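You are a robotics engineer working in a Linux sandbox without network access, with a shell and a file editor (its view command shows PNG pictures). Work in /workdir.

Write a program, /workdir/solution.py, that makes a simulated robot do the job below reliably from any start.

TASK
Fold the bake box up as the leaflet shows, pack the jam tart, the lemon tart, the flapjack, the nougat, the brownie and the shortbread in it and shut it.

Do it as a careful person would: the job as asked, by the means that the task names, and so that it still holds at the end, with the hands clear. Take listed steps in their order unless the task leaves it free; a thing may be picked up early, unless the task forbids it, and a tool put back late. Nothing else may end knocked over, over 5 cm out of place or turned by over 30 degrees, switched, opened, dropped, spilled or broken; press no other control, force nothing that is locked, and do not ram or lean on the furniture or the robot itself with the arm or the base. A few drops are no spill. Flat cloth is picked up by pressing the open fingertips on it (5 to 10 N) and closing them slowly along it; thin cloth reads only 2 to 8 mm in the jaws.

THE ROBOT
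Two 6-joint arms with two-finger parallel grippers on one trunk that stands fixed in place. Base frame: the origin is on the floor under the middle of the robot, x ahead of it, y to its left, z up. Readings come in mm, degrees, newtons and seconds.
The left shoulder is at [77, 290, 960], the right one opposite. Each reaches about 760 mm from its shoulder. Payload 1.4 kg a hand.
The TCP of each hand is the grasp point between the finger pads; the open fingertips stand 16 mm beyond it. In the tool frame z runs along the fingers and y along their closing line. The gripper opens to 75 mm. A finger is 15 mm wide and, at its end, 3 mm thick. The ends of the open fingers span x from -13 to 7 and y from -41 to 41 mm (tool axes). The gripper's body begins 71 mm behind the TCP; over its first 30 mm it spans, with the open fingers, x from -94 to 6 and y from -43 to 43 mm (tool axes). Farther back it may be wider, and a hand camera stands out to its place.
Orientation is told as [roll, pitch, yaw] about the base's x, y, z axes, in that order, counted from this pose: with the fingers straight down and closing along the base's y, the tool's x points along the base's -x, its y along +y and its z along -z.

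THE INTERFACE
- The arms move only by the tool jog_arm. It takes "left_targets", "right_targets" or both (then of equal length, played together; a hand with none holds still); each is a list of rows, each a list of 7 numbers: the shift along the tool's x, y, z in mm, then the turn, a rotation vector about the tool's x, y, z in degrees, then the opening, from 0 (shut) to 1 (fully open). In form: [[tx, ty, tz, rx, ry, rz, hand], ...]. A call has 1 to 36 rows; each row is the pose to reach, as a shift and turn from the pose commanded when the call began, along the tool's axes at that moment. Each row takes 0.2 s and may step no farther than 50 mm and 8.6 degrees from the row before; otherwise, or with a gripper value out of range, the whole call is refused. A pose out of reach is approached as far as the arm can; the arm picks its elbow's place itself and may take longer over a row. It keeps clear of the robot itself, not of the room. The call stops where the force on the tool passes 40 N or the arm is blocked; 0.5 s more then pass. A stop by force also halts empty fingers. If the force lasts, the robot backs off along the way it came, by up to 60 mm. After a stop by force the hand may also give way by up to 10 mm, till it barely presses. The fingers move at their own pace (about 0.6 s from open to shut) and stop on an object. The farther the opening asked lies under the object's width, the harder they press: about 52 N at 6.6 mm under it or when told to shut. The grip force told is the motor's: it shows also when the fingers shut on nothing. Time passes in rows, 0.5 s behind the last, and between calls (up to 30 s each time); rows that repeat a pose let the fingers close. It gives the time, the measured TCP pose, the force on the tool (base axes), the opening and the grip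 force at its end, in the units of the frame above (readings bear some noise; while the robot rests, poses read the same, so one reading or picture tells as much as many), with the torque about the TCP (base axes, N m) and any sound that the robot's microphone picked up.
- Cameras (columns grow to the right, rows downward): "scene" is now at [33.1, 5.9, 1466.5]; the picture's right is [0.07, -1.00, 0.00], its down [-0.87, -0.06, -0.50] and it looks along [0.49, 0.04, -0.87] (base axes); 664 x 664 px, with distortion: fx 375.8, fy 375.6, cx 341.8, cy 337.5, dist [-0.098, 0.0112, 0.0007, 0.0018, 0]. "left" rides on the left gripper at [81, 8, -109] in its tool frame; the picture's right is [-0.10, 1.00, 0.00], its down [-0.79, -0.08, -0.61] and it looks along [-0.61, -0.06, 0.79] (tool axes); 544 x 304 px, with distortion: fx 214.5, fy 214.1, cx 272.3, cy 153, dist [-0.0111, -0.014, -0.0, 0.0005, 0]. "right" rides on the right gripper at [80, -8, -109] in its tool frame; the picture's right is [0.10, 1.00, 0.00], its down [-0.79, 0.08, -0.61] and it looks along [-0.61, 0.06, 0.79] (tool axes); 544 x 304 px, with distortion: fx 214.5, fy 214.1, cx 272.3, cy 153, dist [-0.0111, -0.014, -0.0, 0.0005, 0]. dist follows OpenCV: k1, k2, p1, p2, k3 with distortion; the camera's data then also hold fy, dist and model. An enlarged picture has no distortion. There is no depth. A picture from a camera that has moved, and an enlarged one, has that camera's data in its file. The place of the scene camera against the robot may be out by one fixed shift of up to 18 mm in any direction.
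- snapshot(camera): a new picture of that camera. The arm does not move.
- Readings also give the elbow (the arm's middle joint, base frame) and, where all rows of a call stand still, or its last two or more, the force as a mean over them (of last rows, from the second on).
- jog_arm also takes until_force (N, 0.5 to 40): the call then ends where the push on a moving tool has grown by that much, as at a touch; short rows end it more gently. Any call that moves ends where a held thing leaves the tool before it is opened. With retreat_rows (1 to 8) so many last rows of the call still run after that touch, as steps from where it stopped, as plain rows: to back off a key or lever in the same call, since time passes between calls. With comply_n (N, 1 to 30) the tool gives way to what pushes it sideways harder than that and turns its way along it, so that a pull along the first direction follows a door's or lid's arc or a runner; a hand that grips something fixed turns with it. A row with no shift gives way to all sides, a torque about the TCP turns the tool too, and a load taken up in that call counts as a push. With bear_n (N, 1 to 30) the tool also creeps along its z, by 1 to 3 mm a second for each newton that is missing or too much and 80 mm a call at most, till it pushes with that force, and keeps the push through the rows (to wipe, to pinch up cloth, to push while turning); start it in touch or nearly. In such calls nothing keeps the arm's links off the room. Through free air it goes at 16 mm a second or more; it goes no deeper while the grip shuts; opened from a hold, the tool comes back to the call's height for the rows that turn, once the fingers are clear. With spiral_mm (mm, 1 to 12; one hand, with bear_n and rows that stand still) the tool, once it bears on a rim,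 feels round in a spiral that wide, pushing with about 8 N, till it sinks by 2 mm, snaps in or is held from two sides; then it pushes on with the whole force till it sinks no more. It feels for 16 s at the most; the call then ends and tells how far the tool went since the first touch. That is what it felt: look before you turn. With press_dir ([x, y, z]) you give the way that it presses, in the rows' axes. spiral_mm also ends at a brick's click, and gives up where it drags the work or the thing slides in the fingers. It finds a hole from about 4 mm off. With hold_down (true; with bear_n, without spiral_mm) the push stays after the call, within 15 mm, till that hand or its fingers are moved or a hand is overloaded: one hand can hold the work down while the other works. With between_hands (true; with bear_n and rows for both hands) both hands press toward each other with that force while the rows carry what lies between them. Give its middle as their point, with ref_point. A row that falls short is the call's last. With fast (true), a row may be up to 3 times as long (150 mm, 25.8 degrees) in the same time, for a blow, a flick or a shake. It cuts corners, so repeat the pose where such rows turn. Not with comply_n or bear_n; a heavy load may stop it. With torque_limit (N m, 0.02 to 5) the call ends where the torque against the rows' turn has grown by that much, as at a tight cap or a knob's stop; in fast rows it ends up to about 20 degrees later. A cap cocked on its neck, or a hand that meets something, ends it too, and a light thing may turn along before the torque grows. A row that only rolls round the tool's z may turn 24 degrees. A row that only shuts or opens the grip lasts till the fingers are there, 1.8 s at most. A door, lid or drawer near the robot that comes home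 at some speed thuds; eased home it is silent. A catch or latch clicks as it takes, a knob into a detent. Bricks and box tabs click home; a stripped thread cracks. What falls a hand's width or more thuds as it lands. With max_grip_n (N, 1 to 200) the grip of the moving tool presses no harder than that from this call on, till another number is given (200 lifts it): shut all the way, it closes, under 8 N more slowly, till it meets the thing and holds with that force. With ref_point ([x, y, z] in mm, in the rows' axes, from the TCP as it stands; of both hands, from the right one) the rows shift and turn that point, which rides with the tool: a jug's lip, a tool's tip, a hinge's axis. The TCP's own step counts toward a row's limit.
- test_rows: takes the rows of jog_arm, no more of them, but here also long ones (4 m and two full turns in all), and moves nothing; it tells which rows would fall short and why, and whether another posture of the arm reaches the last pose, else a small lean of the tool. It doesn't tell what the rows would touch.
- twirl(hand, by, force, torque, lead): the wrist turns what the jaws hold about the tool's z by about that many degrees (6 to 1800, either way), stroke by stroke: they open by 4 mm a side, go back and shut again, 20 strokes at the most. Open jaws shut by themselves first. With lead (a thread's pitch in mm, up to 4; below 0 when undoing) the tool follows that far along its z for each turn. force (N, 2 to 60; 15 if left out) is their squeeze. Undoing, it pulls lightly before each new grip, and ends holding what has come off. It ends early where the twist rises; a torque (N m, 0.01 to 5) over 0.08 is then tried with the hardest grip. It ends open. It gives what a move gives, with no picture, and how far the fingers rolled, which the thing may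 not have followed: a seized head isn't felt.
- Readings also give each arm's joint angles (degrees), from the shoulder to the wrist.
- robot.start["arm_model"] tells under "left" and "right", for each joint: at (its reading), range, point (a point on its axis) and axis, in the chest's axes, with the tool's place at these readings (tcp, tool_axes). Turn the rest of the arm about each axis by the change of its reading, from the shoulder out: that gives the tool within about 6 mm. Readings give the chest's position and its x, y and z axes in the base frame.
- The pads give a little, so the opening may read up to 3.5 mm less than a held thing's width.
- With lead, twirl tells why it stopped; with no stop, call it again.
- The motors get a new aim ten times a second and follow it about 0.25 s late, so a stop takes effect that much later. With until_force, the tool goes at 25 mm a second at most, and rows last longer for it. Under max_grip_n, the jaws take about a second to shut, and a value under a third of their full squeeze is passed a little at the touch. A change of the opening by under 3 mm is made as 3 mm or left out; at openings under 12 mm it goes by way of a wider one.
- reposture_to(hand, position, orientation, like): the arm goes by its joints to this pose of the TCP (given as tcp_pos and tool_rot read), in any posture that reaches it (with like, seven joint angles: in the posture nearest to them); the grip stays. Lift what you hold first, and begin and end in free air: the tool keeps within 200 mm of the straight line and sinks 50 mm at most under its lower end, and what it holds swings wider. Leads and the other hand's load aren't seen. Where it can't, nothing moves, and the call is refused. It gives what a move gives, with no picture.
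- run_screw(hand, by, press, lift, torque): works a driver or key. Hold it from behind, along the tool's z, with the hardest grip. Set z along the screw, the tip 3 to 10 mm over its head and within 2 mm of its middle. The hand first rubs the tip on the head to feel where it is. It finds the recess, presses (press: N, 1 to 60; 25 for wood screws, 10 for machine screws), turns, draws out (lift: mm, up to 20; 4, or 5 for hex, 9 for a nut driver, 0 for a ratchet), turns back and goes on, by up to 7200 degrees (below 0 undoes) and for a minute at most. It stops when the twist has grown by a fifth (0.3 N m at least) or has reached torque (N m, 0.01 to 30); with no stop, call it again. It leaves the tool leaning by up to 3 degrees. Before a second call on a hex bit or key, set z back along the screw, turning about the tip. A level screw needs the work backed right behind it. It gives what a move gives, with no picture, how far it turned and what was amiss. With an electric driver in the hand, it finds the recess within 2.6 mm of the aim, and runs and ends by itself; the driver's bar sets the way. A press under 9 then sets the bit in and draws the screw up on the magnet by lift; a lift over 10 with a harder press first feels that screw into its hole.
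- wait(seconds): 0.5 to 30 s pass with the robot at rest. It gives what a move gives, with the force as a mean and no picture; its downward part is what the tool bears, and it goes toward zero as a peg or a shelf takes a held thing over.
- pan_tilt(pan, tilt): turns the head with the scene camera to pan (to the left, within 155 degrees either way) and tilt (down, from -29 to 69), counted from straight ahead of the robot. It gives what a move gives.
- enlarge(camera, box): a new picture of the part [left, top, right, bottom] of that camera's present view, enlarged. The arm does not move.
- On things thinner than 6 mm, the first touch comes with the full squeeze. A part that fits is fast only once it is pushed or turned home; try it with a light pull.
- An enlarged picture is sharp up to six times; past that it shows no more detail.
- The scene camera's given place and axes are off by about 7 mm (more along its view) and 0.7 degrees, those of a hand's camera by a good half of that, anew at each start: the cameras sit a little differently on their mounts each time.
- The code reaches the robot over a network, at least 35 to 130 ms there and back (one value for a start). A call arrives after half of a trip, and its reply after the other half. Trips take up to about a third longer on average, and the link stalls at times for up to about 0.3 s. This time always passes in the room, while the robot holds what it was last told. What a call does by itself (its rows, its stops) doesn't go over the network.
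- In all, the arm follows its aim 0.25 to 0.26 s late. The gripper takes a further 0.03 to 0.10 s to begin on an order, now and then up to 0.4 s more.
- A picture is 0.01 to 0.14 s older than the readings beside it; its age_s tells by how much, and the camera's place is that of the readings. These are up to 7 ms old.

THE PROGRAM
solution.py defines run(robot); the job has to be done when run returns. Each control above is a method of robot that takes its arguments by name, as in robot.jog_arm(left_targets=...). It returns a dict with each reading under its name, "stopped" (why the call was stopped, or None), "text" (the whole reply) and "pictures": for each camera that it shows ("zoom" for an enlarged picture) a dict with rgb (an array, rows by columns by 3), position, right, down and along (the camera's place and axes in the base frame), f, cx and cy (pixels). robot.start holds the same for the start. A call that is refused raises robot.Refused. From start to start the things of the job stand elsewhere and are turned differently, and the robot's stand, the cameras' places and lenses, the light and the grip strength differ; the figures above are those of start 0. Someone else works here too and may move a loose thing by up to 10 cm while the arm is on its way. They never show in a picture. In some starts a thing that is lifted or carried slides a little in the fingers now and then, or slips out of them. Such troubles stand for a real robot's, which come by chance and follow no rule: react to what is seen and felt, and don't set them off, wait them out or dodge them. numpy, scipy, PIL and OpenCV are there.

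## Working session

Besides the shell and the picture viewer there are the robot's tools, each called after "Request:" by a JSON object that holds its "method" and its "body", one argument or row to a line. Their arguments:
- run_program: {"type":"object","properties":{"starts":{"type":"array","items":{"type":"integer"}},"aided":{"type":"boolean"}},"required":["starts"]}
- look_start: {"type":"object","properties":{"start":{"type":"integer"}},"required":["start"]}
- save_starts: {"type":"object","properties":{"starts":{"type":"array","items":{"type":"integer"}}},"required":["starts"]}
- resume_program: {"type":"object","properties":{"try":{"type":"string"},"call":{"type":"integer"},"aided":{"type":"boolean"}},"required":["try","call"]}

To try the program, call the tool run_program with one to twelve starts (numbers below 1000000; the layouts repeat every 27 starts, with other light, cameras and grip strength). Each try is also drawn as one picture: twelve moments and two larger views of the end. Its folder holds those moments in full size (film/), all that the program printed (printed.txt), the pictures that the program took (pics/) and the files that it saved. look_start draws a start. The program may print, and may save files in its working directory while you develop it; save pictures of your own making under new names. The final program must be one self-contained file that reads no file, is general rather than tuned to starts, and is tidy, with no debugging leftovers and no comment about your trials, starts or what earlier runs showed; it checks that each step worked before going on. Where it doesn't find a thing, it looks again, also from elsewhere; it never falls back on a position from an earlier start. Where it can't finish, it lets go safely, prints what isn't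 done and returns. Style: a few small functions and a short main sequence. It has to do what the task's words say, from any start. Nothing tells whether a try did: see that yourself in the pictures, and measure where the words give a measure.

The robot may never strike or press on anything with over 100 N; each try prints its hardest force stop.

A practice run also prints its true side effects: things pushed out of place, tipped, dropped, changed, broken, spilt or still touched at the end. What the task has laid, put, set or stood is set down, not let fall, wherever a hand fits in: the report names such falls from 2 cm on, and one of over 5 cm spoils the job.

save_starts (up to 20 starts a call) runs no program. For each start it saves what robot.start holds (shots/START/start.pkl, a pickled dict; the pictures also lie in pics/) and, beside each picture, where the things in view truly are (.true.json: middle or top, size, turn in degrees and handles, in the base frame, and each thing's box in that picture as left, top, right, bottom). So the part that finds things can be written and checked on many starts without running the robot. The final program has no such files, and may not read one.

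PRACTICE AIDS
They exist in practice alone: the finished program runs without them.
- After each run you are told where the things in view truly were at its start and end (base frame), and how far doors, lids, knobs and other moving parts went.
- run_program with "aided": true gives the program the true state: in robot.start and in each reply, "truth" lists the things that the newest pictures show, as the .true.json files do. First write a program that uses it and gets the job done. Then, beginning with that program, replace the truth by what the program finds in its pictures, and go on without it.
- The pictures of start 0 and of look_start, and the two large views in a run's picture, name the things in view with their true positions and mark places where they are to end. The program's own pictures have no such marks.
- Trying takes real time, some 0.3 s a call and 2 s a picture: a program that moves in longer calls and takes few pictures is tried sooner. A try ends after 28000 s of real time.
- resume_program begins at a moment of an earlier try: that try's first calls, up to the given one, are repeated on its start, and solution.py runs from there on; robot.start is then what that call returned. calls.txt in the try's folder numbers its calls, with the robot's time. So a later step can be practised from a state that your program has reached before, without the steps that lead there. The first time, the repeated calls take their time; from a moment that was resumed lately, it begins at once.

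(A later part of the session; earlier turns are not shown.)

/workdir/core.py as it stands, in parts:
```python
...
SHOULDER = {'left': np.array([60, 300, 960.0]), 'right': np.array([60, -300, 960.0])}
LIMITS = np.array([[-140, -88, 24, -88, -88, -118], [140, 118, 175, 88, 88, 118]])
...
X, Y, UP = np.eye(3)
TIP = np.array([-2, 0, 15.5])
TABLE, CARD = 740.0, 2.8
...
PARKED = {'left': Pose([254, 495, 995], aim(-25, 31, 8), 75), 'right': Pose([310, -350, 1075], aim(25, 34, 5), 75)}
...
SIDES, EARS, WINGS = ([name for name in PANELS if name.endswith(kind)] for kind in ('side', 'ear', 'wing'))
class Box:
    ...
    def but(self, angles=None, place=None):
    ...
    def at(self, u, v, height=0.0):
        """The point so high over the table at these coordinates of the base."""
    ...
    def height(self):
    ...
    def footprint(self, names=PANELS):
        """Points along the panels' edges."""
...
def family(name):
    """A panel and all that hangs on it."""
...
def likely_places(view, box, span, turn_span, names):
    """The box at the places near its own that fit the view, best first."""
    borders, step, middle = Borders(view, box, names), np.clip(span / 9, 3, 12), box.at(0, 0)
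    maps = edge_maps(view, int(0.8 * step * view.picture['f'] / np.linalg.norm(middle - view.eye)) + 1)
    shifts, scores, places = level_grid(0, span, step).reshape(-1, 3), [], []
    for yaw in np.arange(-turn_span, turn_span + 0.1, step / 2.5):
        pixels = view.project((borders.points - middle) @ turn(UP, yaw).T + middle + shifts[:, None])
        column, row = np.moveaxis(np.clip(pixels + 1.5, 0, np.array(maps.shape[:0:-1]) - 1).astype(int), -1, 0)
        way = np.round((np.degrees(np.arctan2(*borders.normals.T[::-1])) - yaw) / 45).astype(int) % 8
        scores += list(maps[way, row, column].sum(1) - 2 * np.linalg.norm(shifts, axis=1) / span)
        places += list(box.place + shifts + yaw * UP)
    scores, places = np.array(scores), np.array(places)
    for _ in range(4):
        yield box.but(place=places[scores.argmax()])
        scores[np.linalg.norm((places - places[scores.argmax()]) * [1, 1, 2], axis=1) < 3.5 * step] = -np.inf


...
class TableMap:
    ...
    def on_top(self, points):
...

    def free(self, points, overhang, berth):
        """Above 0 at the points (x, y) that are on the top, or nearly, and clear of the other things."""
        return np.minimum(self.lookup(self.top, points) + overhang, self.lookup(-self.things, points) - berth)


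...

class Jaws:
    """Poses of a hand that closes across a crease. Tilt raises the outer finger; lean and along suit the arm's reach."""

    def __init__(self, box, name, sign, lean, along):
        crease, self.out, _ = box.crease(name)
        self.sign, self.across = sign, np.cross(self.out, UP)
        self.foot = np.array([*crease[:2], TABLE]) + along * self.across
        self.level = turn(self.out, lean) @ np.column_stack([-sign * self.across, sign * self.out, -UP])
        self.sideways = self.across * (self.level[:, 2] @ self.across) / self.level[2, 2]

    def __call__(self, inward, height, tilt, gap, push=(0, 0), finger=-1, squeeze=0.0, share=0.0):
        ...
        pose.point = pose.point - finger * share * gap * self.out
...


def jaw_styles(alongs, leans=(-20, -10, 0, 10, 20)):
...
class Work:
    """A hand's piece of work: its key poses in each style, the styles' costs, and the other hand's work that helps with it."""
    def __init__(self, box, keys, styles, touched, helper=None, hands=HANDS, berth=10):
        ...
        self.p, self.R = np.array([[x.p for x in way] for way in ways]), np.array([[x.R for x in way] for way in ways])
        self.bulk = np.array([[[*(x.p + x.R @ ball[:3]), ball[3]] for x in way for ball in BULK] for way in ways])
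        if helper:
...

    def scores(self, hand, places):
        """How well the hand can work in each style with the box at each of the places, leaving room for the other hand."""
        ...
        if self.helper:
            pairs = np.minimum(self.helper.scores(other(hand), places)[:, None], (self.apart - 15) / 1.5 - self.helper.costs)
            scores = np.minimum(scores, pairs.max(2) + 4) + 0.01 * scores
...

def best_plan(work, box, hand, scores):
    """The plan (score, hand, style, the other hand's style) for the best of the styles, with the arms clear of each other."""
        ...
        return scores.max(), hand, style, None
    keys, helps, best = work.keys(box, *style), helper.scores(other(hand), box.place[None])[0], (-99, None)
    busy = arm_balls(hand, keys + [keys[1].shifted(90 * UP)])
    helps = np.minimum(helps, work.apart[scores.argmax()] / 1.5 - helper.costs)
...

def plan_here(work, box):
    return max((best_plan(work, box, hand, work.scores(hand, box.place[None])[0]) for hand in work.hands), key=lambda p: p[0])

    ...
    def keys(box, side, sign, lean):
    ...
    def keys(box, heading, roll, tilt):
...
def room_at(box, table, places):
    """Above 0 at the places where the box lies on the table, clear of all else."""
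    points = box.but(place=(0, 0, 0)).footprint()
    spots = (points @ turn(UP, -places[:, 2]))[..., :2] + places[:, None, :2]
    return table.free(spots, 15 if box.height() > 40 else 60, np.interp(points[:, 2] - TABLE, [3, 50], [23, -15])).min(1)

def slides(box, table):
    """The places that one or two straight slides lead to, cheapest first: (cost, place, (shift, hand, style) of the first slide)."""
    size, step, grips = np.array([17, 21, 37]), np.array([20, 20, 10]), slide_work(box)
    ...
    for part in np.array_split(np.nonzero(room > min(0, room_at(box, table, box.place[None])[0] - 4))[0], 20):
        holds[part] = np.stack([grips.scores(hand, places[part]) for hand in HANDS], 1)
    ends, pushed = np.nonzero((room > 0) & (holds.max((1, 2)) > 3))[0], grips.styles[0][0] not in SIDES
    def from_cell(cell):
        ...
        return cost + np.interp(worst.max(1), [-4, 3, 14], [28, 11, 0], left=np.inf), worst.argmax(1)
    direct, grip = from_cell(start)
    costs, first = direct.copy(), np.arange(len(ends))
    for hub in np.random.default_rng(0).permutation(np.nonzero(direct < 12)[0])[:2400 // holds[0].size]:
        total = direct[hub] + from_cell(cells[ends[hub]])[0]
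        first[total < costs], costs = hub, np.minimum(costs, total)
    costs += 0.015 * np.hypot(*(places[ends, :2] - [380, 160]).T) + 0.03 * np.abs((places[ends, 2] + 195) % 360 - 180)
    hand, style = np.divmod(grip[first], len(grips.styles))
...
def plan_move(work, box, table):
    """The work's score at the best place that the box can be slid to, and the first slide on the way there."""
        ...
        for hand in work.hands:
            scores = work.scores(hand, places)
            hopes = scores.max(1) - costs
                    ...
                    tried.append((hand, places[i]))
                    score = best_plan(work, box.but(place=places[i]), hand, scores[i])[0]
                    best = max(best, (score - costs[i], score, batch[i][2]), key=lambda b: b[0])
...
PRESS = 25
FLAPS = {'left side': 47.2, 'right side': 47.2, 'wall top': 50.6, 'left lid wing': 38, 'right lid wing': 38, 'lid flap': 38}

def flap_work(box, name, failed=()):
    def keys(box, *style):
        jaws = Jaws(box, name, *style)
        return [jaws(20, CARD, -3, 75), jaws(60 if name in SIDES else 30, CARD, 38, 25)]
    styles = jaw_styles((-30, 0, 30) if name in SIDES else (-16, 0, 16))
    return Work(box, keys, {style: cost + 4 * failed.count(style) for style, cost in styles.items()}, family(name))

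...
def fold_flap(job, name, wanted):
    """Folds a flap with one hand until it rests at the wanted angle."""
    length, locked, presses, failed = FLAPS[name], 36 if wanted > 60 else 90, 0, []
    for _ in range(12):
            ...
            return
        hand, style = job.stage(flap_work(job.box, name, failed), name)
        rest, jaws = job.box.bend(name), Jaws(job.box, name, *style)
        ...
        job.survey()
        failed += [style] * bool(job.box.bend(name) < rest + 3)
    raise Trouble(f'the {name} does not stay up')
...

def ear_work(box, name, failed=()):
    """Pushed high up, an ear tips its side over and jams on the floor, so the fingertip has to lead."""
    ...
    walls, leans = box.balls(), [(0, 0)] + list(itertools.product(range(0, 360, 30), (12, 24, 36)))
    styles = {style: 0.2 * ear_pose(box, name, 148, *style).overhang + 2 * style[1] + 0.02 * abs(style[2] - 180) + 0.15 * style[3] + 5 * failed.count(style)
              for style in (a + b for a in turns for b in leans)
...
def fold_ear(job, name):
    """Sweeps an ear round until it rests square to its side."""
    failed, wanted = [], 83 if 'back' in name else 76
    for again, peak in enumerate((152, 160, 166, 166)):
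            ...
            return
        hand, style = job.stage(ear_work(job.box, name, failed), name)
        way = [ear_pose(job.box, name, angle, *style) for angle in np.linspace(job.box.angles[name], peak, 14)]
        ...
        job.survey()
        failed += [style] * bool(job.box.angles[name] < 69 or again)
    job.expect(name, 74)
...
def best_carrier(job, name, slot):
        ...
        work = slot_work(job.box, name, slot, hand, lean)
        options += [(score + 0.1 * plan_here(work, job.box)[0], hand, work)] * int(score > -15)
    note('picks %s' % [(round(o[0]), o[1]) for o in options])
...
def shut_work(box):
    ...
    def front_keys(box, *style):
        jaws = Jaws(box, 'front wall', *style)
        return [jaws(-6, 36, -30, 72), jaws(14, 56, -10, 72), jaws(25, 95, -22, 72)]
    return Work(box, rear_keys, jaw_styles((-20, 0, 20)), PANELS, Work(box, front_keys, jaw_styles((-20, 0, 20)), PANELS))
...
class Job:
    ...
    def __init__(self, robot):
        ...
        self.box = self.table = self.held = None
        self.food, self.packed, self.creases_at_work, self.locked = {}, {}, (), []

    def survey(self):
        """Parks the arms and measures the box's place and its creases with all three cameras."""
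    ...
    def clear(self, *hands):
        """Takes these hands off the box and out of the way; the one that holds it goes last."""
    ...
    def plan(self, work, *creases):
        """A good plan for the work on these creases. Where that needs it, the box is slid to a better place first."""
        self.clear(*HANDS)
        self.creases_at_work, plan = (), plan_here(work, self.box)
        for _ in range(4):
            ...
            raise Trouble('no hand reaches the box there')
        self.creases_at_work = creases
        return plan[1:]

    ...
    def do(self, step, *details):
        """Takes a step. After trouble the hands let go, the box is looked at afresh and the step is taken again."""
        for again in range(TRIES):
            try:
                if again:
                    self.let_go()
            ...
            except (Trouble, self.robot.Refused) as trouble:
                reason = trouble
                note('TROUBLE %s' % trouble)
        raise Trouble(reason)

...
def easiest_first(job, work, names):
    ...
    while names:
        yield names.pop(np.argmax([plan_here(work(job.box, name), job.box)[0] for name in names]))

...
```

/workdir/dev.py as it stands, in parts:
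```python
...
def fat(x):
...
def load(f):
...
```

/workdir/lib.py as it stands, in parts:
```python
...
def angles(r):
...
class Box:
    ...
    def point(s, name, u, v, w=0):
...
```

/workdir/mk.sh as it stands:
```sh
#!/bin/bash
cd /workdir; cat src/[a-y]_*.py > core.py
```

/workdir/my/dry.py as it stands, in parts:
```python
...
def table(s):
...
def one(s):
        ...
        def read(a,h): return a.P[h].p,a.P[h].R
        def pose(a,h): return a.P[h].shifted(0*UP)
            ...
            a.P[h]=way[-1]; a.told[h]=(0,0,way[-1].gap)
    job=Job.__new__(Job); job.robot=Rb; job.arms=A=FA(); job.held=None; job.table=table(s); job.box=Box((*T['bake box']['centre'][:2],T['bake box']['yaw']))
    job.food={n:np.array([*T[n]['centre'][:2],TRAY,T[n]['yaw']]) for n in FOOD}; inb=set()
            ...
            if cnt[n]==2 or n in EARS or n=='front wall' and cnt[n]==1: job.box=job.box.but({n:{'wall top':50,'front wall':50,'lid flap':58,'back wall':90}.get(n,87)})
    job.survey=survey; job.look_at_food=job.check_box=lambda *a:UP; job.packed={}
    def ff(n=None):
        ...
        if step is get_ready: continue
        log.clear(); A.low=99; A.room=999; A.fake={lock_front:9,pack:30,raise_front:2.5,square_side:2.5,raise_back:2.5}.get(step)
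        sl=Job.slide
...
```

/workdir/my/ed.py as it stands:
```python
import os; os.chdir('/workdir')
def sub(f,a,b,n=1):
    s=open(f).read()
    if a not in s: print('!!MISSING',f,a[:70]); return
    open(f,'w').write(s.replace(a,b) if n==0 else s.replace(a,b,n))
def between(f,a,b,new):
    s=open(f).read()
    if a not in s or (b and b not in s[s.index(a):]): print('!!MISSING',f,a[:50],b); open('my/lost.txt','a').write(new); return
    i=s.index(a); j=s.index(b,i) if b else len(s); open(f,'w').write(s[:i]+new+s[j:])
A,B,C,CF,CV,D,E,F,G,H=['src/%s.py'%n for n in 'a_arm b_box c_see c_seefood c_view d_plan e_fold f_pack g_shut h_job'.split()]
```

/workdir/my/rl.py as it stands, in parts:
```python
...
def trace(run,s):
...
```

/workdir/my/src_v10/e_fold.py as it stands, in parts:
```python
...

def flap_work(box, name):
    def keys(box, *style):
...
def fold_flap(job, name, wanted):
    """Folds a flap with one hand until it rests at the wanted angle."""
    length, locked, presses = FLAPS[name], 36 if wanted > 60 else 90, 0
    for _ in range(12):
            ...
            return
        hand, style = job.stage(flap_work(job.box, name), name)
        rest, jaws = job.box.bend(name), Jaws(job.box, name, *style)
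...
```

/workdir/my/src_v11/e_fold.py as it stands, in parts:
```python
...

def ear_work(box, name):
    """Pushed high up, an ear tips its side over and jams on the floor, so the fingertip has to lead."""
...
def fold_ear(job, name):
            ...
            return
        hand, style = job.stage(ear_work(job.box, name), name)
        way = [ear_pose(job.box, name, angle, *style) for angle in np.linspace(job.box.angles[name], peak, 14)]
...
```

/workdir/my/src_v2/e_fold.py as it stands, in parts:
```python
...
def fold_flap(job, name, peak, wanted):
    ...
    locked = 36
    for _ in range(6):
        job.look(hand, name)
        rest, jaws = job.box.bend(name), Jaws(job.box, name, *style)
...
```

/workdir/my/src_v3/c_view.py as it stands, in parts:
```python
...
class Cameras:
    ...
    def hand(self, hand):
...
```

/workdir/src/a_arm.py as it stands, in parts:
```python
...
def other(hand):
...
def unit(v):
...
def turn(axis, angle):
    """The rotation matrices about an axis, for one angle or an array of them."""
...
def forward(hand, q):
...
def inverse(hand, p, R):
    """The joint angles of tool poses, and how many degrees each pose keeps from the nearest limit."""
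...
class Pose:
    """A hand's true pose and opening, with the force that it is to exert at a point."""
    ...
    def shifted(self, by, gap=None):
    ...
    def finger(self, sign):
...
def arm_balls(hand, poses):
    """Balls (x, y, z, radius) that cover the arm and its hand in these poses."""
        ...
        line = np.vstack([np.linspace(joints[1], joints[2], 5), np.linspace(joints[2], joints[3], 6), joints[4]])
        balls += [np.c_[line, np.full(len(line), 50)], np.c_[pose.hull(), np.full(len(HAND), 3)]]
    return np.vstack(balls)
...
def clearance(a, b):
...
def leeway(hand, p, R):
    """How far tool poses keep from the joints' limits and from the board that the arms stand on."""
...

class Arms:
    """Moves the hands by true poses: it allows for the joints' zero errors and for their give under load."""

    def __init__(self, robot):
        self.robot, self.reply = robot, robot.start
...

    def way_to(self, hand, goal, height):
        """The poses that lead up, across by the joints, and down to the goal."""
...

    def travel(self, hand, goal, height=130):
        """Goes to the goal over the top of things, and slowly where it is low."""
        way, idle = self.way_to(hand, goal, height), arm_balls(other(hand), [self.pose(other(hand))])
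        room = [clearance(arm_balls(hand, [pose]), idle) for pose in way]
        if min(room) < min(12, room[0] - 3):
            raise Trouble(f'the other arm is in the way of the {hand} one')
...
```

```bash
cd /workdir; cp -r src my/src_v13; cat > my/e1.py <<'E'
from ed import *
s=open(A).read()
i=s.index("    def way_to("); j=s.index("    def travel(")
s=s[:i]+s[j:]
s=s.replace('''

class Arms:
''','''

def way_over(hand, here, goal, height):
    """The poses that lead up, across by the joints, and down to the goal."""
    def raised(pose, most=np.inf):
        high = pose.shifted(np.clip(TABLE + height - pose.point[2], 0, most) * UP)
        home = unit((SHOULDER[hand] - high.p) * [1, 1, 0])
        for _ in range(15):
            if inverse(hand, high.p, high.R)[0][2] >= LIMITS[0, 2] + 3:
                break
            high = high.shifted(8 * home)
        return high
    start, end = (inverse(hand, pose.p, pose.R)[0] for pose in (raised(here), raised(goal)))
    across = [forward(hand, q) for q in np.linspace(start, end, int(np.abs(start - end).max() / 7) + 2)]
    return [raised(here, 60), raised(here)] + [raised(Pose(p + R @ TIP, R, goal.gap)) for p, R in across[1:]] + [raised(goal, 60), goal]


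class Arms:
''')
open(A,'w').write(s)
sub(A,'''        way, idle = self.way_to(hand, goal, height), arm_balls(other(hand), [self.pose(other(hand))])
        room = [clearance(arm_balls(hand, [pose]), idle) for pose in way]
        if min(room) < min(12, room[0] - 3):''','''        way = way_over(hand, self.pose(hand).shifted(0 * UP, self.told[hand][2]), goal, height)
        idle = arm_balls(other(hand), [self.pose(other(hand))])
        room = [clearance(arm_balls(hand, [pose]), idle) for pose in way]
        if min(room) < min(8, room[0] - 3):''')
sub(A,"np.c_[line, np.full(len(line), 50)]","np.c_[line, [66] * 5 + [50] * 7]")
sub(D,"busy = arm_balls(hand, keys + [keys[1].shifted(90 * UP)])","busy = arm_balls(hand, keys + [keys[1].shifted(90 * UP)] + way_over(hand, PARKED[hand], keys[0], box.height() + 50)[-7::2])")
sub(D,'''    def scores(self, hand, places):''','''    def shun(self, failed):
        for work in filter(None, (self, self.helper)):
            work.costs += [5 * failed.count(style) for style in work.styles]

    def scores(self, hand, places):''')
sub(D,'''    """Above 0 at the places where the box lies on the table, clear of all else."""
    points = box.but(place=(0, 0, 0)).footprint()''','''    """Above 0 at the places where the box lies clear of all else. Its ends may hang over the table's edge until their turn comes."""
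    points = box.but(place=(0, 0, 0)).footprint()
    overhang = 60 if box.height() < 40 else OVER if min(box.angles[ear] for ear in EARS) < 70 else 15''')
sub(D,"15 if box.height() > 40 else 60","overhang")
sub(D,"\n\nclass Jaws:","\nOVER = 40\n\nclass Jaws:")
sub(E,"def flap_work(box, name, failed=()):","def flap_work(box, name):")
sub(E,'''    styles = jaw_styles((-30, 0, 30) if name in SIDES else (-16, 0, 16))
    return Work(box, keys, {style: cost + 4 * failed.count(style) for style, cost in styles.items()}, family(name))''','''    return Work(box, keys, jaw_styles((-30, 0, 30) if name in SIDES else (-16, 0, 16)), family(name))''')
sub(E,"length, locked, presses, failed = FLAPS[name], 36 if wanted > 60 else 90, 0, []","length, locked, presses = FLAPS[name], 36 if wanted > 60 else 90, 0")
sub(E,"flap_work(job.box, name, failed)","flap_work(job.box, name)")
sub(E,"        failed += [style] * bool(job.box.bend","        job.failed += [style] * bool(job.box.bend")
sub(E,"def ear_work(box, name, failed=()):","def ear_work(box, name):")
sub(E," + 5 * failed.count(style)","")
sub(E,"    failed, wanted = [], 83 if","    wanted = 83 if")
sub(E,"ear_work(job.box, name, failed)","ear_work(job.box, name)")
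sub(E,"        failed += [style] * bool(job.box.angles","        job.failed += [style] * bool(job.box.angles")
sub(H,"        self.food, self.packed, self.creases_at_work, self.locked = {}, {}, (), []\n","        self.food, self.packed, self.creases_at_work, self.locked = {}, {}, (), []\n        self.styles, self.failed = [], []\n")
sub(H,'''        self.creases_at_work, plan = (), plan_here(work, self.box)''','''        work.shun(self.failed)
        self.creases_at_work, plan = (), plan_here(work, self.box)''')
sub(H,"        self.creases_at_work = creases\n","        self.creases_at_work, self.styles = creases, plan[2:]\n")
sub(H,'''the step is taken again."""
''','''the step is taken again.
        Styles that keep ending in trouble give way to others."""
        self.failed = []
''')
sub(H,"                reason = trouble\n","                reason = trouble\n                self.failed += self.styles * bool(again)\n")
E
PYTHONPATH=my python3 my/e1.py; ./mk.sh; cd my; python3 - <<'E'
s=open('dry.py').read()
s=s.replace("job.held=None;","job.held=None; job.failed=[]; job.styles=[];").replace("log.clear();","log.clear(); job.failed=[];")
s=s.replace("    job.survey=survey;","            if n in SIDES and cnt[n]==2: job.box=job.box.but({e:float(os.environ.get('EAR',-10)) for e in family(n)[1:]})\n    core.OVER=float(os.environ.get('OVER',40)); job.survey=survey;")
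open('dry.py','w').write(s)
s=open('../dev.py').read()
print('styles' in s)
E
for o in 15 40 70; do echo OVER $o; EAR=-38 OVER=$o python3 dry.py 5 14 23 8; done
```

```text
False
OVER 15
5 f292 1018s cpu31 sl13 
14 f224 1012s cpu35 sl12 
23 f304 118s cpu5 sl3 RFE(-61) !!no hand reaches the box there [473. 411. -36.]
8 f240 1009s cpu32 sl12 shut(20 l-6 j3=94z199lg72)
OVER 40
5 f292 1060s cpu36 sl15 
14 f224 1018s cpu33 sl12 
23 f304 1068s cpu29 sl15 RFE>>(7) raise_front>>(7) LLW>(7)
8 f240 985s cpu31 sl11 shut(20 l-6 j3=94z199lg72)
OVER 70
5 f292 401s cpu24 sl8 raise_front>(-109) !!no hand reaches the box there [ 479.  362. -149.]
14 f224 988s cpu32 sl10 
23 f304 942s cpu25 sl9 raise_front>(6) LLW>(7)
8 f240 983s cpu32 sl11 shut(20 l-6 j3=94z199lg72)
```

```bash
cd /workdir/my; cat > off.py <<'E'
from rl import *
import collections
for d in sorted(glob.glob('/workdir/runs/08[3456]_*')):
    run,s=int(d.split('/')[-1][:3]),int(d.split('start')[1]); best={}
    if not os.path.exists(d+'/fixed.state'): continue
    T=pickle.load(open(d+'/fixed.state','rb'))['table']
    st=[(int(l.split('#')[1].split()[0]),l.split('== ')[1].split('|')[0].strip()) for l in open(d+'/log.txt') if '== ' in l]
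    for n,name,A,box,true,food in trace(run,s):
        if name!='jog_arm' or n<50: continue
        step=[t for k,t in st if k<n][-1]
        for h in HANDS:
            for k in(1,-1):
                p=A.pose(h).finger(k)
                if p[2]<TABLE+8:
                    v=float(T.on_top(p[None,:2])[0])
                    if v<min(15,best.get(step,(99,))[0]): best[step]=(round(v),round(p[2]-TABLE),n)
    if best: print(run,s,s%27,best)
E
python3 off.py
```

```text
84 190 1 {"fold_ear ('right back ear',)": (6, 1, 331)}
84 193 4 {"fold_flap ('left side', 85)": (6, 3, 82)}
84 194 5 {"fold_flap ('left side', 85)": (-16, 6, 163), "fold_ear ('right back ear',)": (5, 1, 331)}
84 196 7 {"fold_flap ('left side', 85)": (0, 2, 61), "fold_flap ('left lid wing', 86)": (13, 5, 512)}
84 197 8 {"fold_flap ('left side', 85)": (-39, 2, 94)}
84 199 10 {"fold_flap ('left side', 85)": (-18, 5, 87), "fold_flap ('left lid wing', 86)": (-17, 6, 631)}
85 205 16 {"fold_flap ('left side', 85)": (-6, 5, 75), "fold_ear ('right back ear',)": (5, 2, 177)}
85 212 23 {"fold_flap ('left lid wing', 86)": (-9, 6, 581)}
86 193 4 {"fold_flap ('left side', 85)": (4, 1, 82)}
86 224 8 {"fold_flap ('left lid wing', 86)": (-18, 4, 570)}
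```

```bash
cd /workdir; cat > my/e2.py <<'E'
from ed import *
import re
sub(D,"\nOVER = 40\n\nclass Jaws:","\n\nclass Jaws:")
sub(D,'''    """Above 0 at the places where the box lies clear of all else. Its ends may hang over the table's edge until their turn comes."""
''','''    """Above 0 at the places where the box lies on the table, but for its very ends, and clear of all else."""
''')
sub(D,"    overhang = 60 if box.height() < 40 else OVER if min(box.angles[ear] for ear in EARS) < 70 else 15\n","")
sub(D,"table.free(spots, overhang,","table.free(spots, 60,")
sub(D,'''        self.bulk = np.array([[[*(x.p''','''        self.feet = np.array([[x.point for x in way if x.force[2] < 0 and x.point[2] < TABLE + 5] or [home.at(0, 0)] for way in ways])
        self.bulk = np.array([[[*(x.p''')
sub(D,'''    def scores(self, hand, places):
        """How well the hand can work in each style with the box at each of the places, leaving room for the other hand."""
        Z = turn(UP, places[:, 2])[:, None, None]
        p = (Z @ self.p[..., None])[..., 0] + places[:, None, None] * [1, 1, 0]
        scores = np.minimum(leeway(hand, p, Z @ self.R).min(-1), 25) - self.costs
''','''    def scores(self, hand, places, table):
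        """How well the hand can work in each style with the box at each of the places. It needs the table under it where it
        presses down, and has to leave room for the other hand."""
        Z = turn(UP, places[:, 2])[:, None, None]
        p, feet = ((Z @ points[..., None])[..., 0] + places[:, None, None] * [1, 1, 0] for points in (self.p, self.feet))
        scores = np.minimum(leeway(hand, p, Z @ self.R).min(-1), np.minimum(table.on_top(feet[..., :2]).min(-1), 25)) - self.costs
''')
sub(D,"self.helper.scores(other(hand), places)","self.helper.scores(other(hand), places, table)")
sub(D,"def best_plan(work, box, hand, scores):","def best_plan(work, box, table, hand, scores):")
sub(D,"helper.scores(other(hand), box.place[None])[0]","helper.scores(other(hand), box.place[None], table)[0]")
sub(D,'''def plan_here(work, box):
    return max((best_plan(work, box, hand, work.scores(hand, box.place[None])[0]) for hand in work.hands), key=lambda p: p[0])''','''def plan_here(work, box, table):
    plans = [best_plan(work, box, table, hand, work.scores(hand, box.place[None], table)[0]) for hand in work.hands]
    return max(plans, key=lambda plan: plan[0])''')
sub(D,"grips.scores(hand, places[part])","grips.scores(hand, places[part], table)")
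sub(D,"scores = work.scores(hand, places)","scores = work.scores(hand, places, table)")
sub(D,"best_plan(work, box.but(place=places[i]), hand,","best_plan(work, box.but(place=places[i]), table, hand,")
sub(D,"The places that one or two straight slides lead to","The places that a few straight slides lead to")
sub(D,'''    direct, grip = from_cell(start)
    costs, first = direct.copy(), np.arange(len(ends))
    for hub in np.random.default_rng(0).permutation(np.nonzero(direct < 12)[0])[:2400 // holds[0].size]:
        total = direct[hub] + from_cell(cells[ends[hub]])[0]
        first[total < costs], costs = hub, np.minimum(costs, total)
''','''    (costs, grip), first, before = from_cell(start), np.arange(len(ends)), np.inf
    for most in (12, 20, 30):
        hubs, before = np.nonzero((costs < most) & (costs < before - 2))[0], np.where(costs < most, costs, np.inf)
        for hub in np.random.default_rng(0).permutation(hubs)[:2400 // holds[0].size]:
            total = costs[hub] + from_cell(cells[ends[hub]])[0]
            first[total < costs], costs = first[hub], np.minimum(costs, total)
''')
sub(E,"[jaws(20, CARD, -3, 75), jaws(60","[jaws(20, CARD, -3, 75, (0, PRESS)), jaws(60")
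sub(G,"return [jaws(-6, 36, -30, 72), jaws(14","return [jaws(-68, 0, -30, 72, (0, 12), finger=1), jaws(14")
sub(F,"plan_here(work, job.box)","plan_here(work, job.box, job.table)")
s=open(H).read().replace("plan_here(work, self.box)","plan_here(work, self.box, self.table)").replace("plan_here(work(job.box, name), job.box)","plan_here(work(job.box, name), job.box, job.table)").replace('''        for _ in range(4):
            score, move''','''        for _ in range(6):
            score, move''')
open(H,'w').write(s)
E
PYTHONPATH=my python3 my/e2.py; ./mk.sh; grep -n "BOARD" src/*.py | head -3; cd my; time EAR=-38 python3 dry.py
```

```text
src/c_view.py:5:BOARD = [level_grid((x, y, 880), 55, 55) for x in (5, 115) for y in range(-385, 386, 110)]
src/c_view.py:33:        view.blank_out(sum((arm_parts(hand, self.arms.pose(hand))[:3 if hand == camera else None] for hand in HANDS), BOARD))
0 f256 975s cpu36 sl11 
1 f260 971s cpu41 sl10 
2 f244 954s cpu41 sl9 
3 f224 925s cpu38 sl8 
4 f244 979s cpu43 sl10 
5 f292 1050s cpu37 sl14 
6 f288 876s cpu30 sl6 
7 f248 992s cpu38 sl11 
8 f240 982s cpu36 sl10 shut(21 l-7 j3=95z200lg72)
9 f220 962s cpu37 sl10 
10 f260 1011s cpu37 sl12 
11 f220 905s cpu26 sl7 
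12 f184 937s cpu36 sl9 
13 f216 937s cpu42 sl8 
14 f224 976s cpu39 sl10 
15 f220 904s cpu31 sl7 
16 f252 937s cpu33 sl8 shut(23 l-5 j3=93z200lg72)
17 f220 904s cpu41 sl7 shut(16 l-9 j3=97z199lg72)
18 f220 875s cpu37 sl6 
19 f248 1090s cpu57 sl17 shut>(23 l-6 j3=94z200lg72)
20 f220 957s cpu42 sl10 raise_front>>>(6)
21 f132 943s cpu38 sl8 raise_front(6) N(22 l-5 boardz45rg60) S(20 l-8 boardz58rg64)
22 f168 998s cpu45 sl12 
23 f304 984s cpu32 sl11 raise_front>(6)
24 f104 996s cpu54 sl12 
25 f180 966s cpu35 sl11 raise_front(6) shut(16 l-7 j3=95z199lg72)
26 f224 952s cpu32 sl10 raise_front>(6)
real	8m57.379s
user	16m1.560s
sys	0m43.144s
```

```bash
cd /workdir/my; (EAR=-38 python3 dry.py 21 | grep -E "raise_front|WT|lock_front" | cut -c1-420) & (EAR=-38 python3 dry.py 20 | grep -E "raise_front|WT|lock_front"| cut -c1-520); wait
```

```text
WT ['plan 24 left (-1, 0, 16) None', 'plan 24 left (-1, 0, 16) None'] [357. 190.  42.] low 11 room 321 
raise_front ['plan 6 right (-1, 30, 50) ((0, 15), 240, 30)'] [357. 190.  42.] low 11 room 35 
lock_front ['plan 17 right (-1, 20, 0) ((40, 160), 30, 0)', 'plan 25 left (270, 0) None'] [357. 190.  42.] low 8 room 83 
21 f132 943s cpu37 sl8 raise_front(6) N(22 l-5 boardz45rg60) S(20 l-8 boardz58rg64)
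WT ['plan 24 left (1, 0, -16) None', 'plan 24 left (1, 0, -16) None'] [ 387.  418. -197.] low 11 room 458 
raise_front ["plan -132 -> 6 (array([ 100., -100.,  -50.]), 'left', ('right side', 1, 0))", "plan -95 -> 6 (array([  0.,   0., -60.]), 'left', ('left side', -1, 0))", "plan -71 -> 6 (array([-60., -60., -30.]), 'left', ('left side', -1, 0))", 'plan 6 right (-1, 30, 50) ((0, 15), 240, 30)'] [ 427.  258. -337.] low 9 room 35 
lock_front ["plan -40 -> 21 (array([-60., -80., -20.]), 'left', ('left side', -1, 0))", 'plan 21 right (-1, 10, 16) ((40, 160), 330, 0)', 'plan 25 left (270, 0) None'] [ 367.  178. -357.] low 5 room 73 
20 f220 957s cpu40 sl10 raise_front>>>(6)
```

```bash
cd /workdir/my; cat > reg.py <<'E'
import sys; sys.path.insert(0,'/workdir')
import dev,core,pickle,glob
from core import *
from multiprocessing import Pool
core.note=lambda *a:0
def one(d):
    table=pickle.load(open(d+'/fixed.state','rb'))['table']; L=open(d+'/log.txt').read().split('\n'); row=[]
    for f in sorted(glob.glob(d+'/0*.state')):
        s=pickle.load(open(f,'rb')); box=dev.fat(s['job']['box']); tag=s['tag']; n=int(f.split('/')[-1][:4])
        i=[k for k,l in enumerate(L) if '#%d '%n in l and tag in l][0]
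        if ' plan ' not in L[i+1]: continue
        w=L[i+1].split(); old=w[3]+('>'+w[5] if w[4]=='->' else '')
        name=tag.split()[1]
        work={'raise_front':carry_work,'lock_front':roll_work,'raise_back':lift_work,'shut':shut_work}.get(name)
        if not work: continue
        work=work(box); new=plan_here(work,box,table)[0]
        if abs(new-float(w[3]))>1.5 and new>-6 or '>' in old: row.append('%s %s|%.0f%s'%(name,old,new,'>%.0f'%plan_move(work,box,table)[0] if new<14 else ''))
    return d[-3:]+' '+'; '.join(row)
for r in Pool(2).imap(one,sorted(glob.glob('/workdir/runs/08[56]_*'))): print(r)
E
time python3 reg.py
```

```text
201 raise_front -5>15|-5>15; lock_front -15>25|-15>25; shut 5>25|5>25
202 raise_front -3>15|-3>15; lock_front -4>25|-4>25; shut -11>25|-11>25
203 raise_front 1>15|1>15; lock_front -23>25|-23>25; raise_back 25|17
204 raise_front -3>15|-3>15; lock_front -7>25|-7>25; raise_back 23|14>21; shut -17>25|-17>25
205 raise_front 2>15|2>15; lock_front -15>25|-15>25; raise_back -42>24|-25>21; shut -9>25|-9>25
206 raise_front -11>15|-11>15; lock_front -19>25|-19>25
207 raise_front -11>15|-11>15; lock_front -18>25|-18>25
208 raise_front -4>7|-4>7; lock_front -28>18|-28>21; raise_back 21|8>21; shut -189>24|-189>24
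209 raise_front -7>8|-7>8; lock_front -42>16|-42>16; shut -30>21|-30>21
210 raise_front -5>15|-5>12; lock_front -27>24|-27>25; raise_back 14>25|-7>21
211 raise_front -10>9|-10>9; lock_front -34>25|-34>25; raise_back 21|10>21; raise_back 21|9>21; raise_back 21|8>21; raise_back 21|9>21
212 raise_front -29>15|-29>15; raise_back 20|14; shut 9>25|9>25
193 raise_front 5>15|5>15; lock_front -1>25|-1>25; raise_back -23>21|-23>21; shut -38>25|-38>25
203 raise_front -7>15|-7>15; lock_front -22>25|-22>25; raise_back 7>21|7>21; shut -24>25|-24>25
211 raise_front -10>9|-10>9; lock_front -36>24|-36>24; raise_back -21>21|-21>21
213 raise_front -7>11|-7>11; lock_front -41>24|-41>24
214 lock_front -4>17|-4>17; raise_back -2>18|-2>17; shut 14>19|14>19
215 raise_front -7>10|-7>10; lock_front -37>24|-37>24; shut -145>24|-145>24
221 
224 raise_front -19>15|-19>15; lock_front 4>25|4>25; shut 1>25|1>25
236 raise_front -7>7|-7>8; lock_front -33>7|-33>11; raise_back -6>20|-6>20
239 raise_front -10>15|-10>15
241 lock_front -3>17|-3>17; raise_back -25>17|-25>17; shut 6>18|6>18
242 raise_front 8>15|8>13; lock_front -37>24|-37>24; raise_back -1>21|-1>21; shut -95>24|-95>24
real	2m30.799s
user	4m4.531s
sys	0m17.195s
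```

```bash
cd /workdir; cat src/c_see.py | head -264
```

```text
def edge_table():
    """Points along the panels' edges and slots: their panel, place and way out, and whether the card is cut there."""
    rows = []
    slots = [np.array([(u, -66.7), (u + 35, -66.7), (u + 35, -71.6), (u, -71.6)]) for u in (-68, 33)]
    for index, outline in [(i, panel[3]) for i, panel in enumerate(PANELS.values())] + [(0, slot) for slot in slots]:
        for a, b in zip(outline, np.roll(outline, -1, 0)):
            count, out = int(np.linalg.norm(b - a) / 6), unit(np.array([b[1] - a[1], a[0] - b[0]]))
            for point in a + np.outer((np.arange(count) + 0.5) / max(count, 1), b - a):
                beyond = [i for i, panel in enumerate(PANELS.values())
                          if cv2.pointPolygonTest(panel[3].astype('f4'), point + out, False) > 0]
                rows.append((index, (*point, 0), (*out, 0), beyond in ([], [index]), beyond == [index]))
    return [np.array(column) for column in zip(*rows)]


EDGE_PANEL, EDGE_POINT, EDGE_OUT, EDGE_CUT, EDGE_SLOT = edge_table()
CONVEX = [ConvexHull(panel[3]).equations for panel in PANELS.values()]


def on_panels(names):
    return np.array([name in names for name in PANELS])[EDGE_PANEL]


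def edges(box):
    """The edge points of the box, their ways out and their panels' normals."""
    R, t = (np.array(x)[EDGE_PANEL] for x in zip(*map(box.frame, PANELS)))
    return (R @ EDGE_POINT[..., None])[..., 0] + t, (R @ EDGE_OUT[..., None])[..., 0], R[..., 2]


def first_hit(box, eye, points):
    """How far along the ray to each point the box is met: 1 at the point, infinite where it is missed."""
    nearest = np.full(len(points), np.inf)
    for name, sides in zip(PANELS, CONVEX):
        R, t = box.frame(name)
        start, rays = (eye - t) @ R, (points - eye) @ R
        far = -start[2] / np.where(rays[:, 2] == 0, 1e-9, rays[:, 2])
        inside = ((start + far[:, None] * rays)[:, :2] @ sides[:, :2].T + sides[:, 2]).max(1) < 0.3
        nearest = np.where(inside & (far > 0), np.minimum(nearest, far), nearest)
    return nearest


SHADE = 0.35


class View:
    """A picture and its camera's true place. white is high on card and low on wood and cut edges."""

    def __init__(self, picture):
        self.picture, self.eye = picture, np.array(picture['position'], float)
        self.axes = np.array([picture['right'], picture['down'], picture['along']], float)
        self.rgb = gaussian_filter(picture['rgb'].astype('f4'), (0.7, 0.7, 0))
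        self.white, self.shade = (self.rgb[..., 2] + 4) / (self.rgb[..., 0] + 35), -SHADE * np.log(self.rgb[..., 0] + 20)

    def moved(self, shift, R, pivot=0):
        """This view with its camera turned about the pivot and then shifted."""
        view = copy.copy(self)
        view.eye, view.axes = pivot + shift + R @ (self.eye - pivot), self.axes @ R.T
        return view

    def along_with(self, old, new):
        """This view, moved as a box moves from its old place to its new one."""
        return self.moved(new.at(0, 0) - old.at(0, 0), turn(UP, new.place[2] - old.place[2]), old.at(0, 0))

    def depth(self, points):
        return (points - self.eye) @ self.axes[2]

    def project(self, points):
        x, y, z = np.moveaxis((points - self.eye) @ self.axes.T, -1, 0)
        x, y = np.clip([x, y] / np.maximum(z, 1), -1.7, 1.7)
        k1, k2, p1, p2, _ = self.picture.get('dist', np.zeros(5))
        r2, f = x * x + y * y, self.picture['f']
        k = 1 + k1 * r2 + k2 * r2 * r2
        x, y = x * k + 2 * p1 * x * y + p2 * (r2 + 2 * x * x), y * k + p1 * (r2 + 2 * y * y) + 2 * p2 * x * y
        return np.stack([x * f + self.picture['cx'], y * self.picture.get('fy', f) + self.picture['cy']], -1)

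    def sample(self, pixels, layer='white'):
        return map_coordinates(getattr(self, layer), np.moveaxis(pixels[..., ::-1], -1, 0), order=1, cval=np.nan)

    def colours(self, grid):
        return cv2.remap(self.rgb, self.project(grid).astype('f4'), None, cv2.INTER_LINEAR)

    def blank_out(self, groups):
        """Leaves out what these groups of points cover."""
        mask = np.zeros(self.white.shape, 'u1')
        for points in groups:
            if np.sum(self.depth(points) > 25) > 2:
                cv2.fillConvexPoly(mask, cv2.convexHull(self.project(points[self.depth(points) > 25]).astype('i4')), 1)
        self.white = np.where(cv2.dilate(mask, np.ones((11, 11))) > 0, np.nan, self.white)


class Borders:
    """The places where a view should show card ending: white card at a cut edge or against the table, or a steep face's shade."""

    def __init__(self, view, box, names=PANELS):
        points, outs, normals = edges(box)
        index = np.tile(np.nonzero(on_panels(names) & (view.depth(points) > 40) & np.isfinite(view.sample(view.project(points))))[0], 2)
        face = np.repeat([CARD / 2, -CARD / 2], len(index) // 2)
        points, outs, normals = points[index] + face[:, None] * normals[index], outs[index], normals[index]
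        far = np.linalg.norm(points - view.eye, axis=1)[:, None]
        rays, pixel = (points - view.eye) / far, far / view.picture['f']
        runs = np.cross(outs, normals)
        across = unit(np.cross(rays, runs))
        across *= np.sign(np.sum(across * (outs * -np.sum(rays * normals, 1)[:, None] + normals * np.sum(rays * outs, 1)[:, None]), 1)
                          * face)[:, None]
        cut = EDGE_CUT[index] & (-np.sum(rays * outs, 1) * CARD > 1.2 * pixel[:, 0])
        facing = np.sum(rays * normals, 1) * face < 0
        inner, here, outer = first_hit(box, view.eye, np.vstack([points + k * across for k in (-3, 0, 4)])).reshape(3, -1)
        keep = np.isfinite(inner) & (np.minimum(inner, here) > 1 - 14 / far[:, 0])
        steep = facing & (normals[:, 2] * np.sign(face) < 0.85)
        keep &= np.where(EDGE_SLOT[index], face > 0, cut | steep | (facing & np.isinf(outer)))
        pixels = view.project(points)
        spacing = view.project(points + 6 * runs) - pixels + 1e-9
        keep &= index % np.ceil(4 / np.linalg.norm(spacing, axis=1)) == 0
        normals = unit(spacing)[:, ::-1] * [1, -1]
        normals *= np.sign(np.sum(normals * (view.project(points + across) - pixels), 1))[:, None]
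        self.index, self.points, self.pixels, self.normals, self.steep, self.plain = (
            x[keep] for x in (index, points, pixels, normals, steep, cut | np.isinf(outer) | EDGE_SLOT[index]))
        lengths = np.clip(np.linalg.norm(spacing[keep], axis=1), 4, 12)
        crowd = np.maximum(0, 1 - cdist(self.pixels, self.pixels) / lengths[:, None]) * (self.normals @ self.normals.T > 0.7)
        self.weights = lengths / 6 / crowd.sum(1)

    def slopes(self, view, box, pivot, creases):
        """By how many pixels the borders move with the box's place, the camera's pose and the creases' angles."""
        def about(axis, point):
            return np.radians(np.cross(axis, self.points - point))
        still = 0 * self.points
        moves = [still + X, still + Y, about(UP, box.at(0, 0))] + [still - a for a in np.eye(3)] + [about(-a, pivot) for a in np.eye(3)]
        for name in creases:
            middle, out, inward = box.crease(name)
            moves.append(about(np.cross(out, inward), middle) * on_panels(family(name))[self.index, None])
        return np.sum((view.project(self.points + moves) - self.pixels) * self.normals, -1).T

    def find(self, view, reach):
        """How far off the clearest drop in whiteness or shade lies, in pixels, and how clear it is; nan where hidden."""
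        steps = np.arange(-reach - 1.5, reach + 1.6, 0.5)
        pixels, steps = self.pixels[:, None] + steps[:, None] * self.normals[:, None], steps[2:-2]
        profiles = np.array([view.sample(pixels) * self.plain[:, None], view.sample(pixels, 'shade') * self.steep[:, None]])
        drops = (profiles[..., :-4] - profiles[..., 4:]).max(0)
        best = np.nan_to_num(drops * np.exp(-0.5 * (steps / (reach + 1)) ** 2))[:, 1:-1].argmax(1) + 1
        a, b, c = (drops[np.arange(len(best)), best + k] for k in (-1, 0, 1))
        return steps[best] + 0.25 * np.clip((a - c) / np.minimum(a - 2 * b + c, -1e-6), -2, 2), b + 0 * drops.sum(1)

    def evidence(self, view, reach=1.5):
        """For each border point in sight, its share of the picture's edges: counted against it where the picture shows none."""
        drops = self.find(view, reach)[1]
        return (self.weights * np.clip(drops / 0.04 - 1, np.where(EDGE_CUT[self.index] & self.plain, -1, -0.2), 1))[np.isfinite(drops)]


def edge_maps(view, radius):
    """For eight directions, how clearly the whiteness drops that way within the radius of each pixel."""
    slopes, disc = np.gradient(gaussian_filter(view.white, 0.8)), cv2.getStructuringElement(cv2.MORPH_ELLIPSE, (2 * radius + 1,) * 2)
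    drops = [-2.5 * (np.cos(a) * slopes[1] + np.sin(a) * slopes[0]) - 1.5 * np.hypot(*slopes) for a in np.arange(8) * np.pi / 4]
    maps = [cv2.blur(cv2.dilate(np.clip(np.nan_to_num(drop) / 0.025 - 0.3, 0, 1).astype('f4'), disc), (radius | 1,) * 2) for drop in drops]
    return np.pad(np.where(np.isnan(view.white), 0.4, maps), ((0, 0), (1, 1), (1, 1)), constant_values=0.4)


def likely_places(view, box, span, turn_span, names):
    """The box at the places near its own that fit the view, best first."""
    borders, step, middle = Borders(view, box, names), np.clip(span / 9, 3, 12), box.at(0, 0)
    maps = edge_maps(view, int(0.8 * step * view.picture['f'] / np.linalg.norm(middle - view.eye)) + 1)
    shifts, scores, places = level_grid(0, span, step).reshape(-1, 3), [], []
    for yaw in np.arange(-turn_span, turn_span + 0.1, step / 2.5):
        pixels = view.project((borders.points - middle) @ turn(UP, yaw).T + middle + shifts[:, None])
        column, row = np.moveaxis(np.clip(pixels + 1.5, 0, np.array(maps.shape[:0:-1]) - 1).astype(int), -1, 0)
        way = np.round((np.degrees(np.arctan2(*borders.normals.T[::-1])) - yaw) / 45).astype(int) % 8
        scores += list(maps[way, row, column].sum(1) - 2 * np.linalg.norm(shifts, axis=1) / span)
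        places += list(box.place + shifts + yaw * UP)
    scores, places = np.array(scores), np.array(places)
    for _ in range(4):
        yield box.but(place=places[scores.argmax()])
        scores[np.linalg.norm((places - places[scores.argmax()]) * [1, 1, 2], axis=1) < 3.5 * step] = -np.inf


def support(views, box, names=PANELS, reach=1.5):
    """The evidence of all the views for these panels' borders."""
    return np.concatenate([Borders(view, box, names).evidence(view, reach) for view in views])


def agreement(views, box, names=PANELS, reach=1.5):
    """The share of the borders in sight that the views confirm; near a half when hardly any are in sight."""
    evidence = support(views, box, names, reach)
    return 0.5 + 0.5 * evidence.sum() / (np.abs(evidence).sum() + 8)


def likely_angles(views, box, names):
    """The box with those angles of a chain of creases that fit the views, best first."""
    ranges = [np.arange(-45.0 if name in EARS else 0, 110, 3.3 * len(names)) for name in names]
    angles = np.array(list(itertools.product(*ranges)))
    options = [box.but(dict(zip(names, row))) for row in angles]
    scores = np.array([support(views, option, family(names[0]), 2.5 * len(names)).sum() for option in options])
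    for _ in range(2 * len(names)):
        yield options[scores.argmax()]
        scores[np.abs(angles - angles[scores.argmax()]).max(1) < 12] = -np.inf


def refine(views, box, slack, loose=(), names=PANELS, reaches=(6, 6, 4, 2.5, 1.5)):
    """Fits the loose creases and, within their slack, the box's place and each camera's pose to the borders in the views."""
    def state(x):
        poses, turns = x[3:len(slack)].reshape(-1, 2, 3), x[len(slack):]
        return ([view.moved(shift, spun(spin), pivot) for view, (shift, spin) in zip(views, poses)],
                box.but({name: box.angles[name] + by for name, by in zip(loose, turns)}, box.place + x[:3]))
    loose, pivot = sorted({*loose, *box.loose()}), box.at(0, 60)
    spread = np.r_[slack, [5] * len(loose)]
    x = 0 * spread
    for reach in reaches:
        (cameras, model), parts = state(x * spread), []
        for camera, own in zip(cameras, np.eye(len(views))):
            borders = Borders(camera, model, names)
            slopes, (offsets, drops) = borders.slopes(camera, model, pivot, loose), borders.find(camera, reach)
            parts.append((np.c_[slopes[:, :3], np.kron(own, slopes[:, 3:9]), slopes[:, 9:]] * spread,
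                          np.nan_to_num(offsets), borders.weights * (drops > 0.04)))
        (slopes, offsets, weights), step = map(np.concatenate, zip(*parts)), 0 * x
        for _ in range(5):
            weighted = slopes.T * weights / (4 + (5 * (slopes @ step - offsets) / reach) ** 2)
            step = np.linalg.solve(weighted @ slopes + np.eye(len(x)), weighted @ offsets - x)
        x += step
    return state(x * spread)


def match(views, box, slack, names=(), span=24, turn_span=6):
    """Fits the box to the views: first the panels that cannot have turned far, then the named creases."""
    def merit(fit):
        return support(*fit, steady).sum() - 10 * np.linalg.norm((fit[1].place - box.place)[:2]) / span
    steady = PANELS.keys() - {child for name in names for child in family(name)}
    fits = [refine(views[:1], guess, slack[:9], (), steady, (12, 8) * (span > 50) + (6, 6, 4, 2.5, 1.5))
            for guess in (box, *likely_places(views[0], box, span, turn_span, steady))]
    return match_creases(*refine(views, max(fits, key=merit)[1], slack, (), steady, (8, 6, 4, 2.5, 1.5)), slack, names)


def match_creases(views, box, slack, names):
    """Fits the named creases anew, whatever their angles were thought to be."""
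    def merit(fit):
        return support(*fit).sum() - 0.1 * sum(abs(fit[1].angles[name] - box.angles[name]) for name in names)
    best = box
    for name in names:
        if PANELS[name][0] not in names:
            linked = [child for child in family(name) if child in names]
            guesses = [best, *likely_angles(views, best, linked)]
            views, best = max((refine(views, guess, np.array(slack) / 2, linked, reaches=(5, 3, 1.5)) for guess in guesses), key=merit)
    return views, best


def level_grid(middle, span, step):
    offsets = np.arange(-span, span + 0.1, step)
    return middle + offsets[:, None, None] * X + offsets[:, None] * Y


def opened(mask, size):
    return cv2.morphologyEx(np.uint8(mask), cv2.MORPH_OPEN, np.ones((size, size)))


def filled(mask):
    """The convex hull of each patch of a mask."""
    hulls = [cv2.convexHull(patch) for patch in cv2.findContours(np.uint8(mask), cv2.RETR_EXTERNAL, cv2.CHAIN_APPROX_SIMPLE)[0]]
    return cv2.drawContours(np.zeros(mask.shape, 'u1'), hulls, -1, 1, -1) > 0


def depth_in(mask):
    """How far inside a mask of 4 mm cells each cell lies; below 0 outside it."""
    inside, outside = (np.minimum(cv2.distanceTransform(np.uint8(part), cv2.DIST_L2, 5), 250) for part in (mask, ~mask))
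    return 4 * (inside - outside)
```

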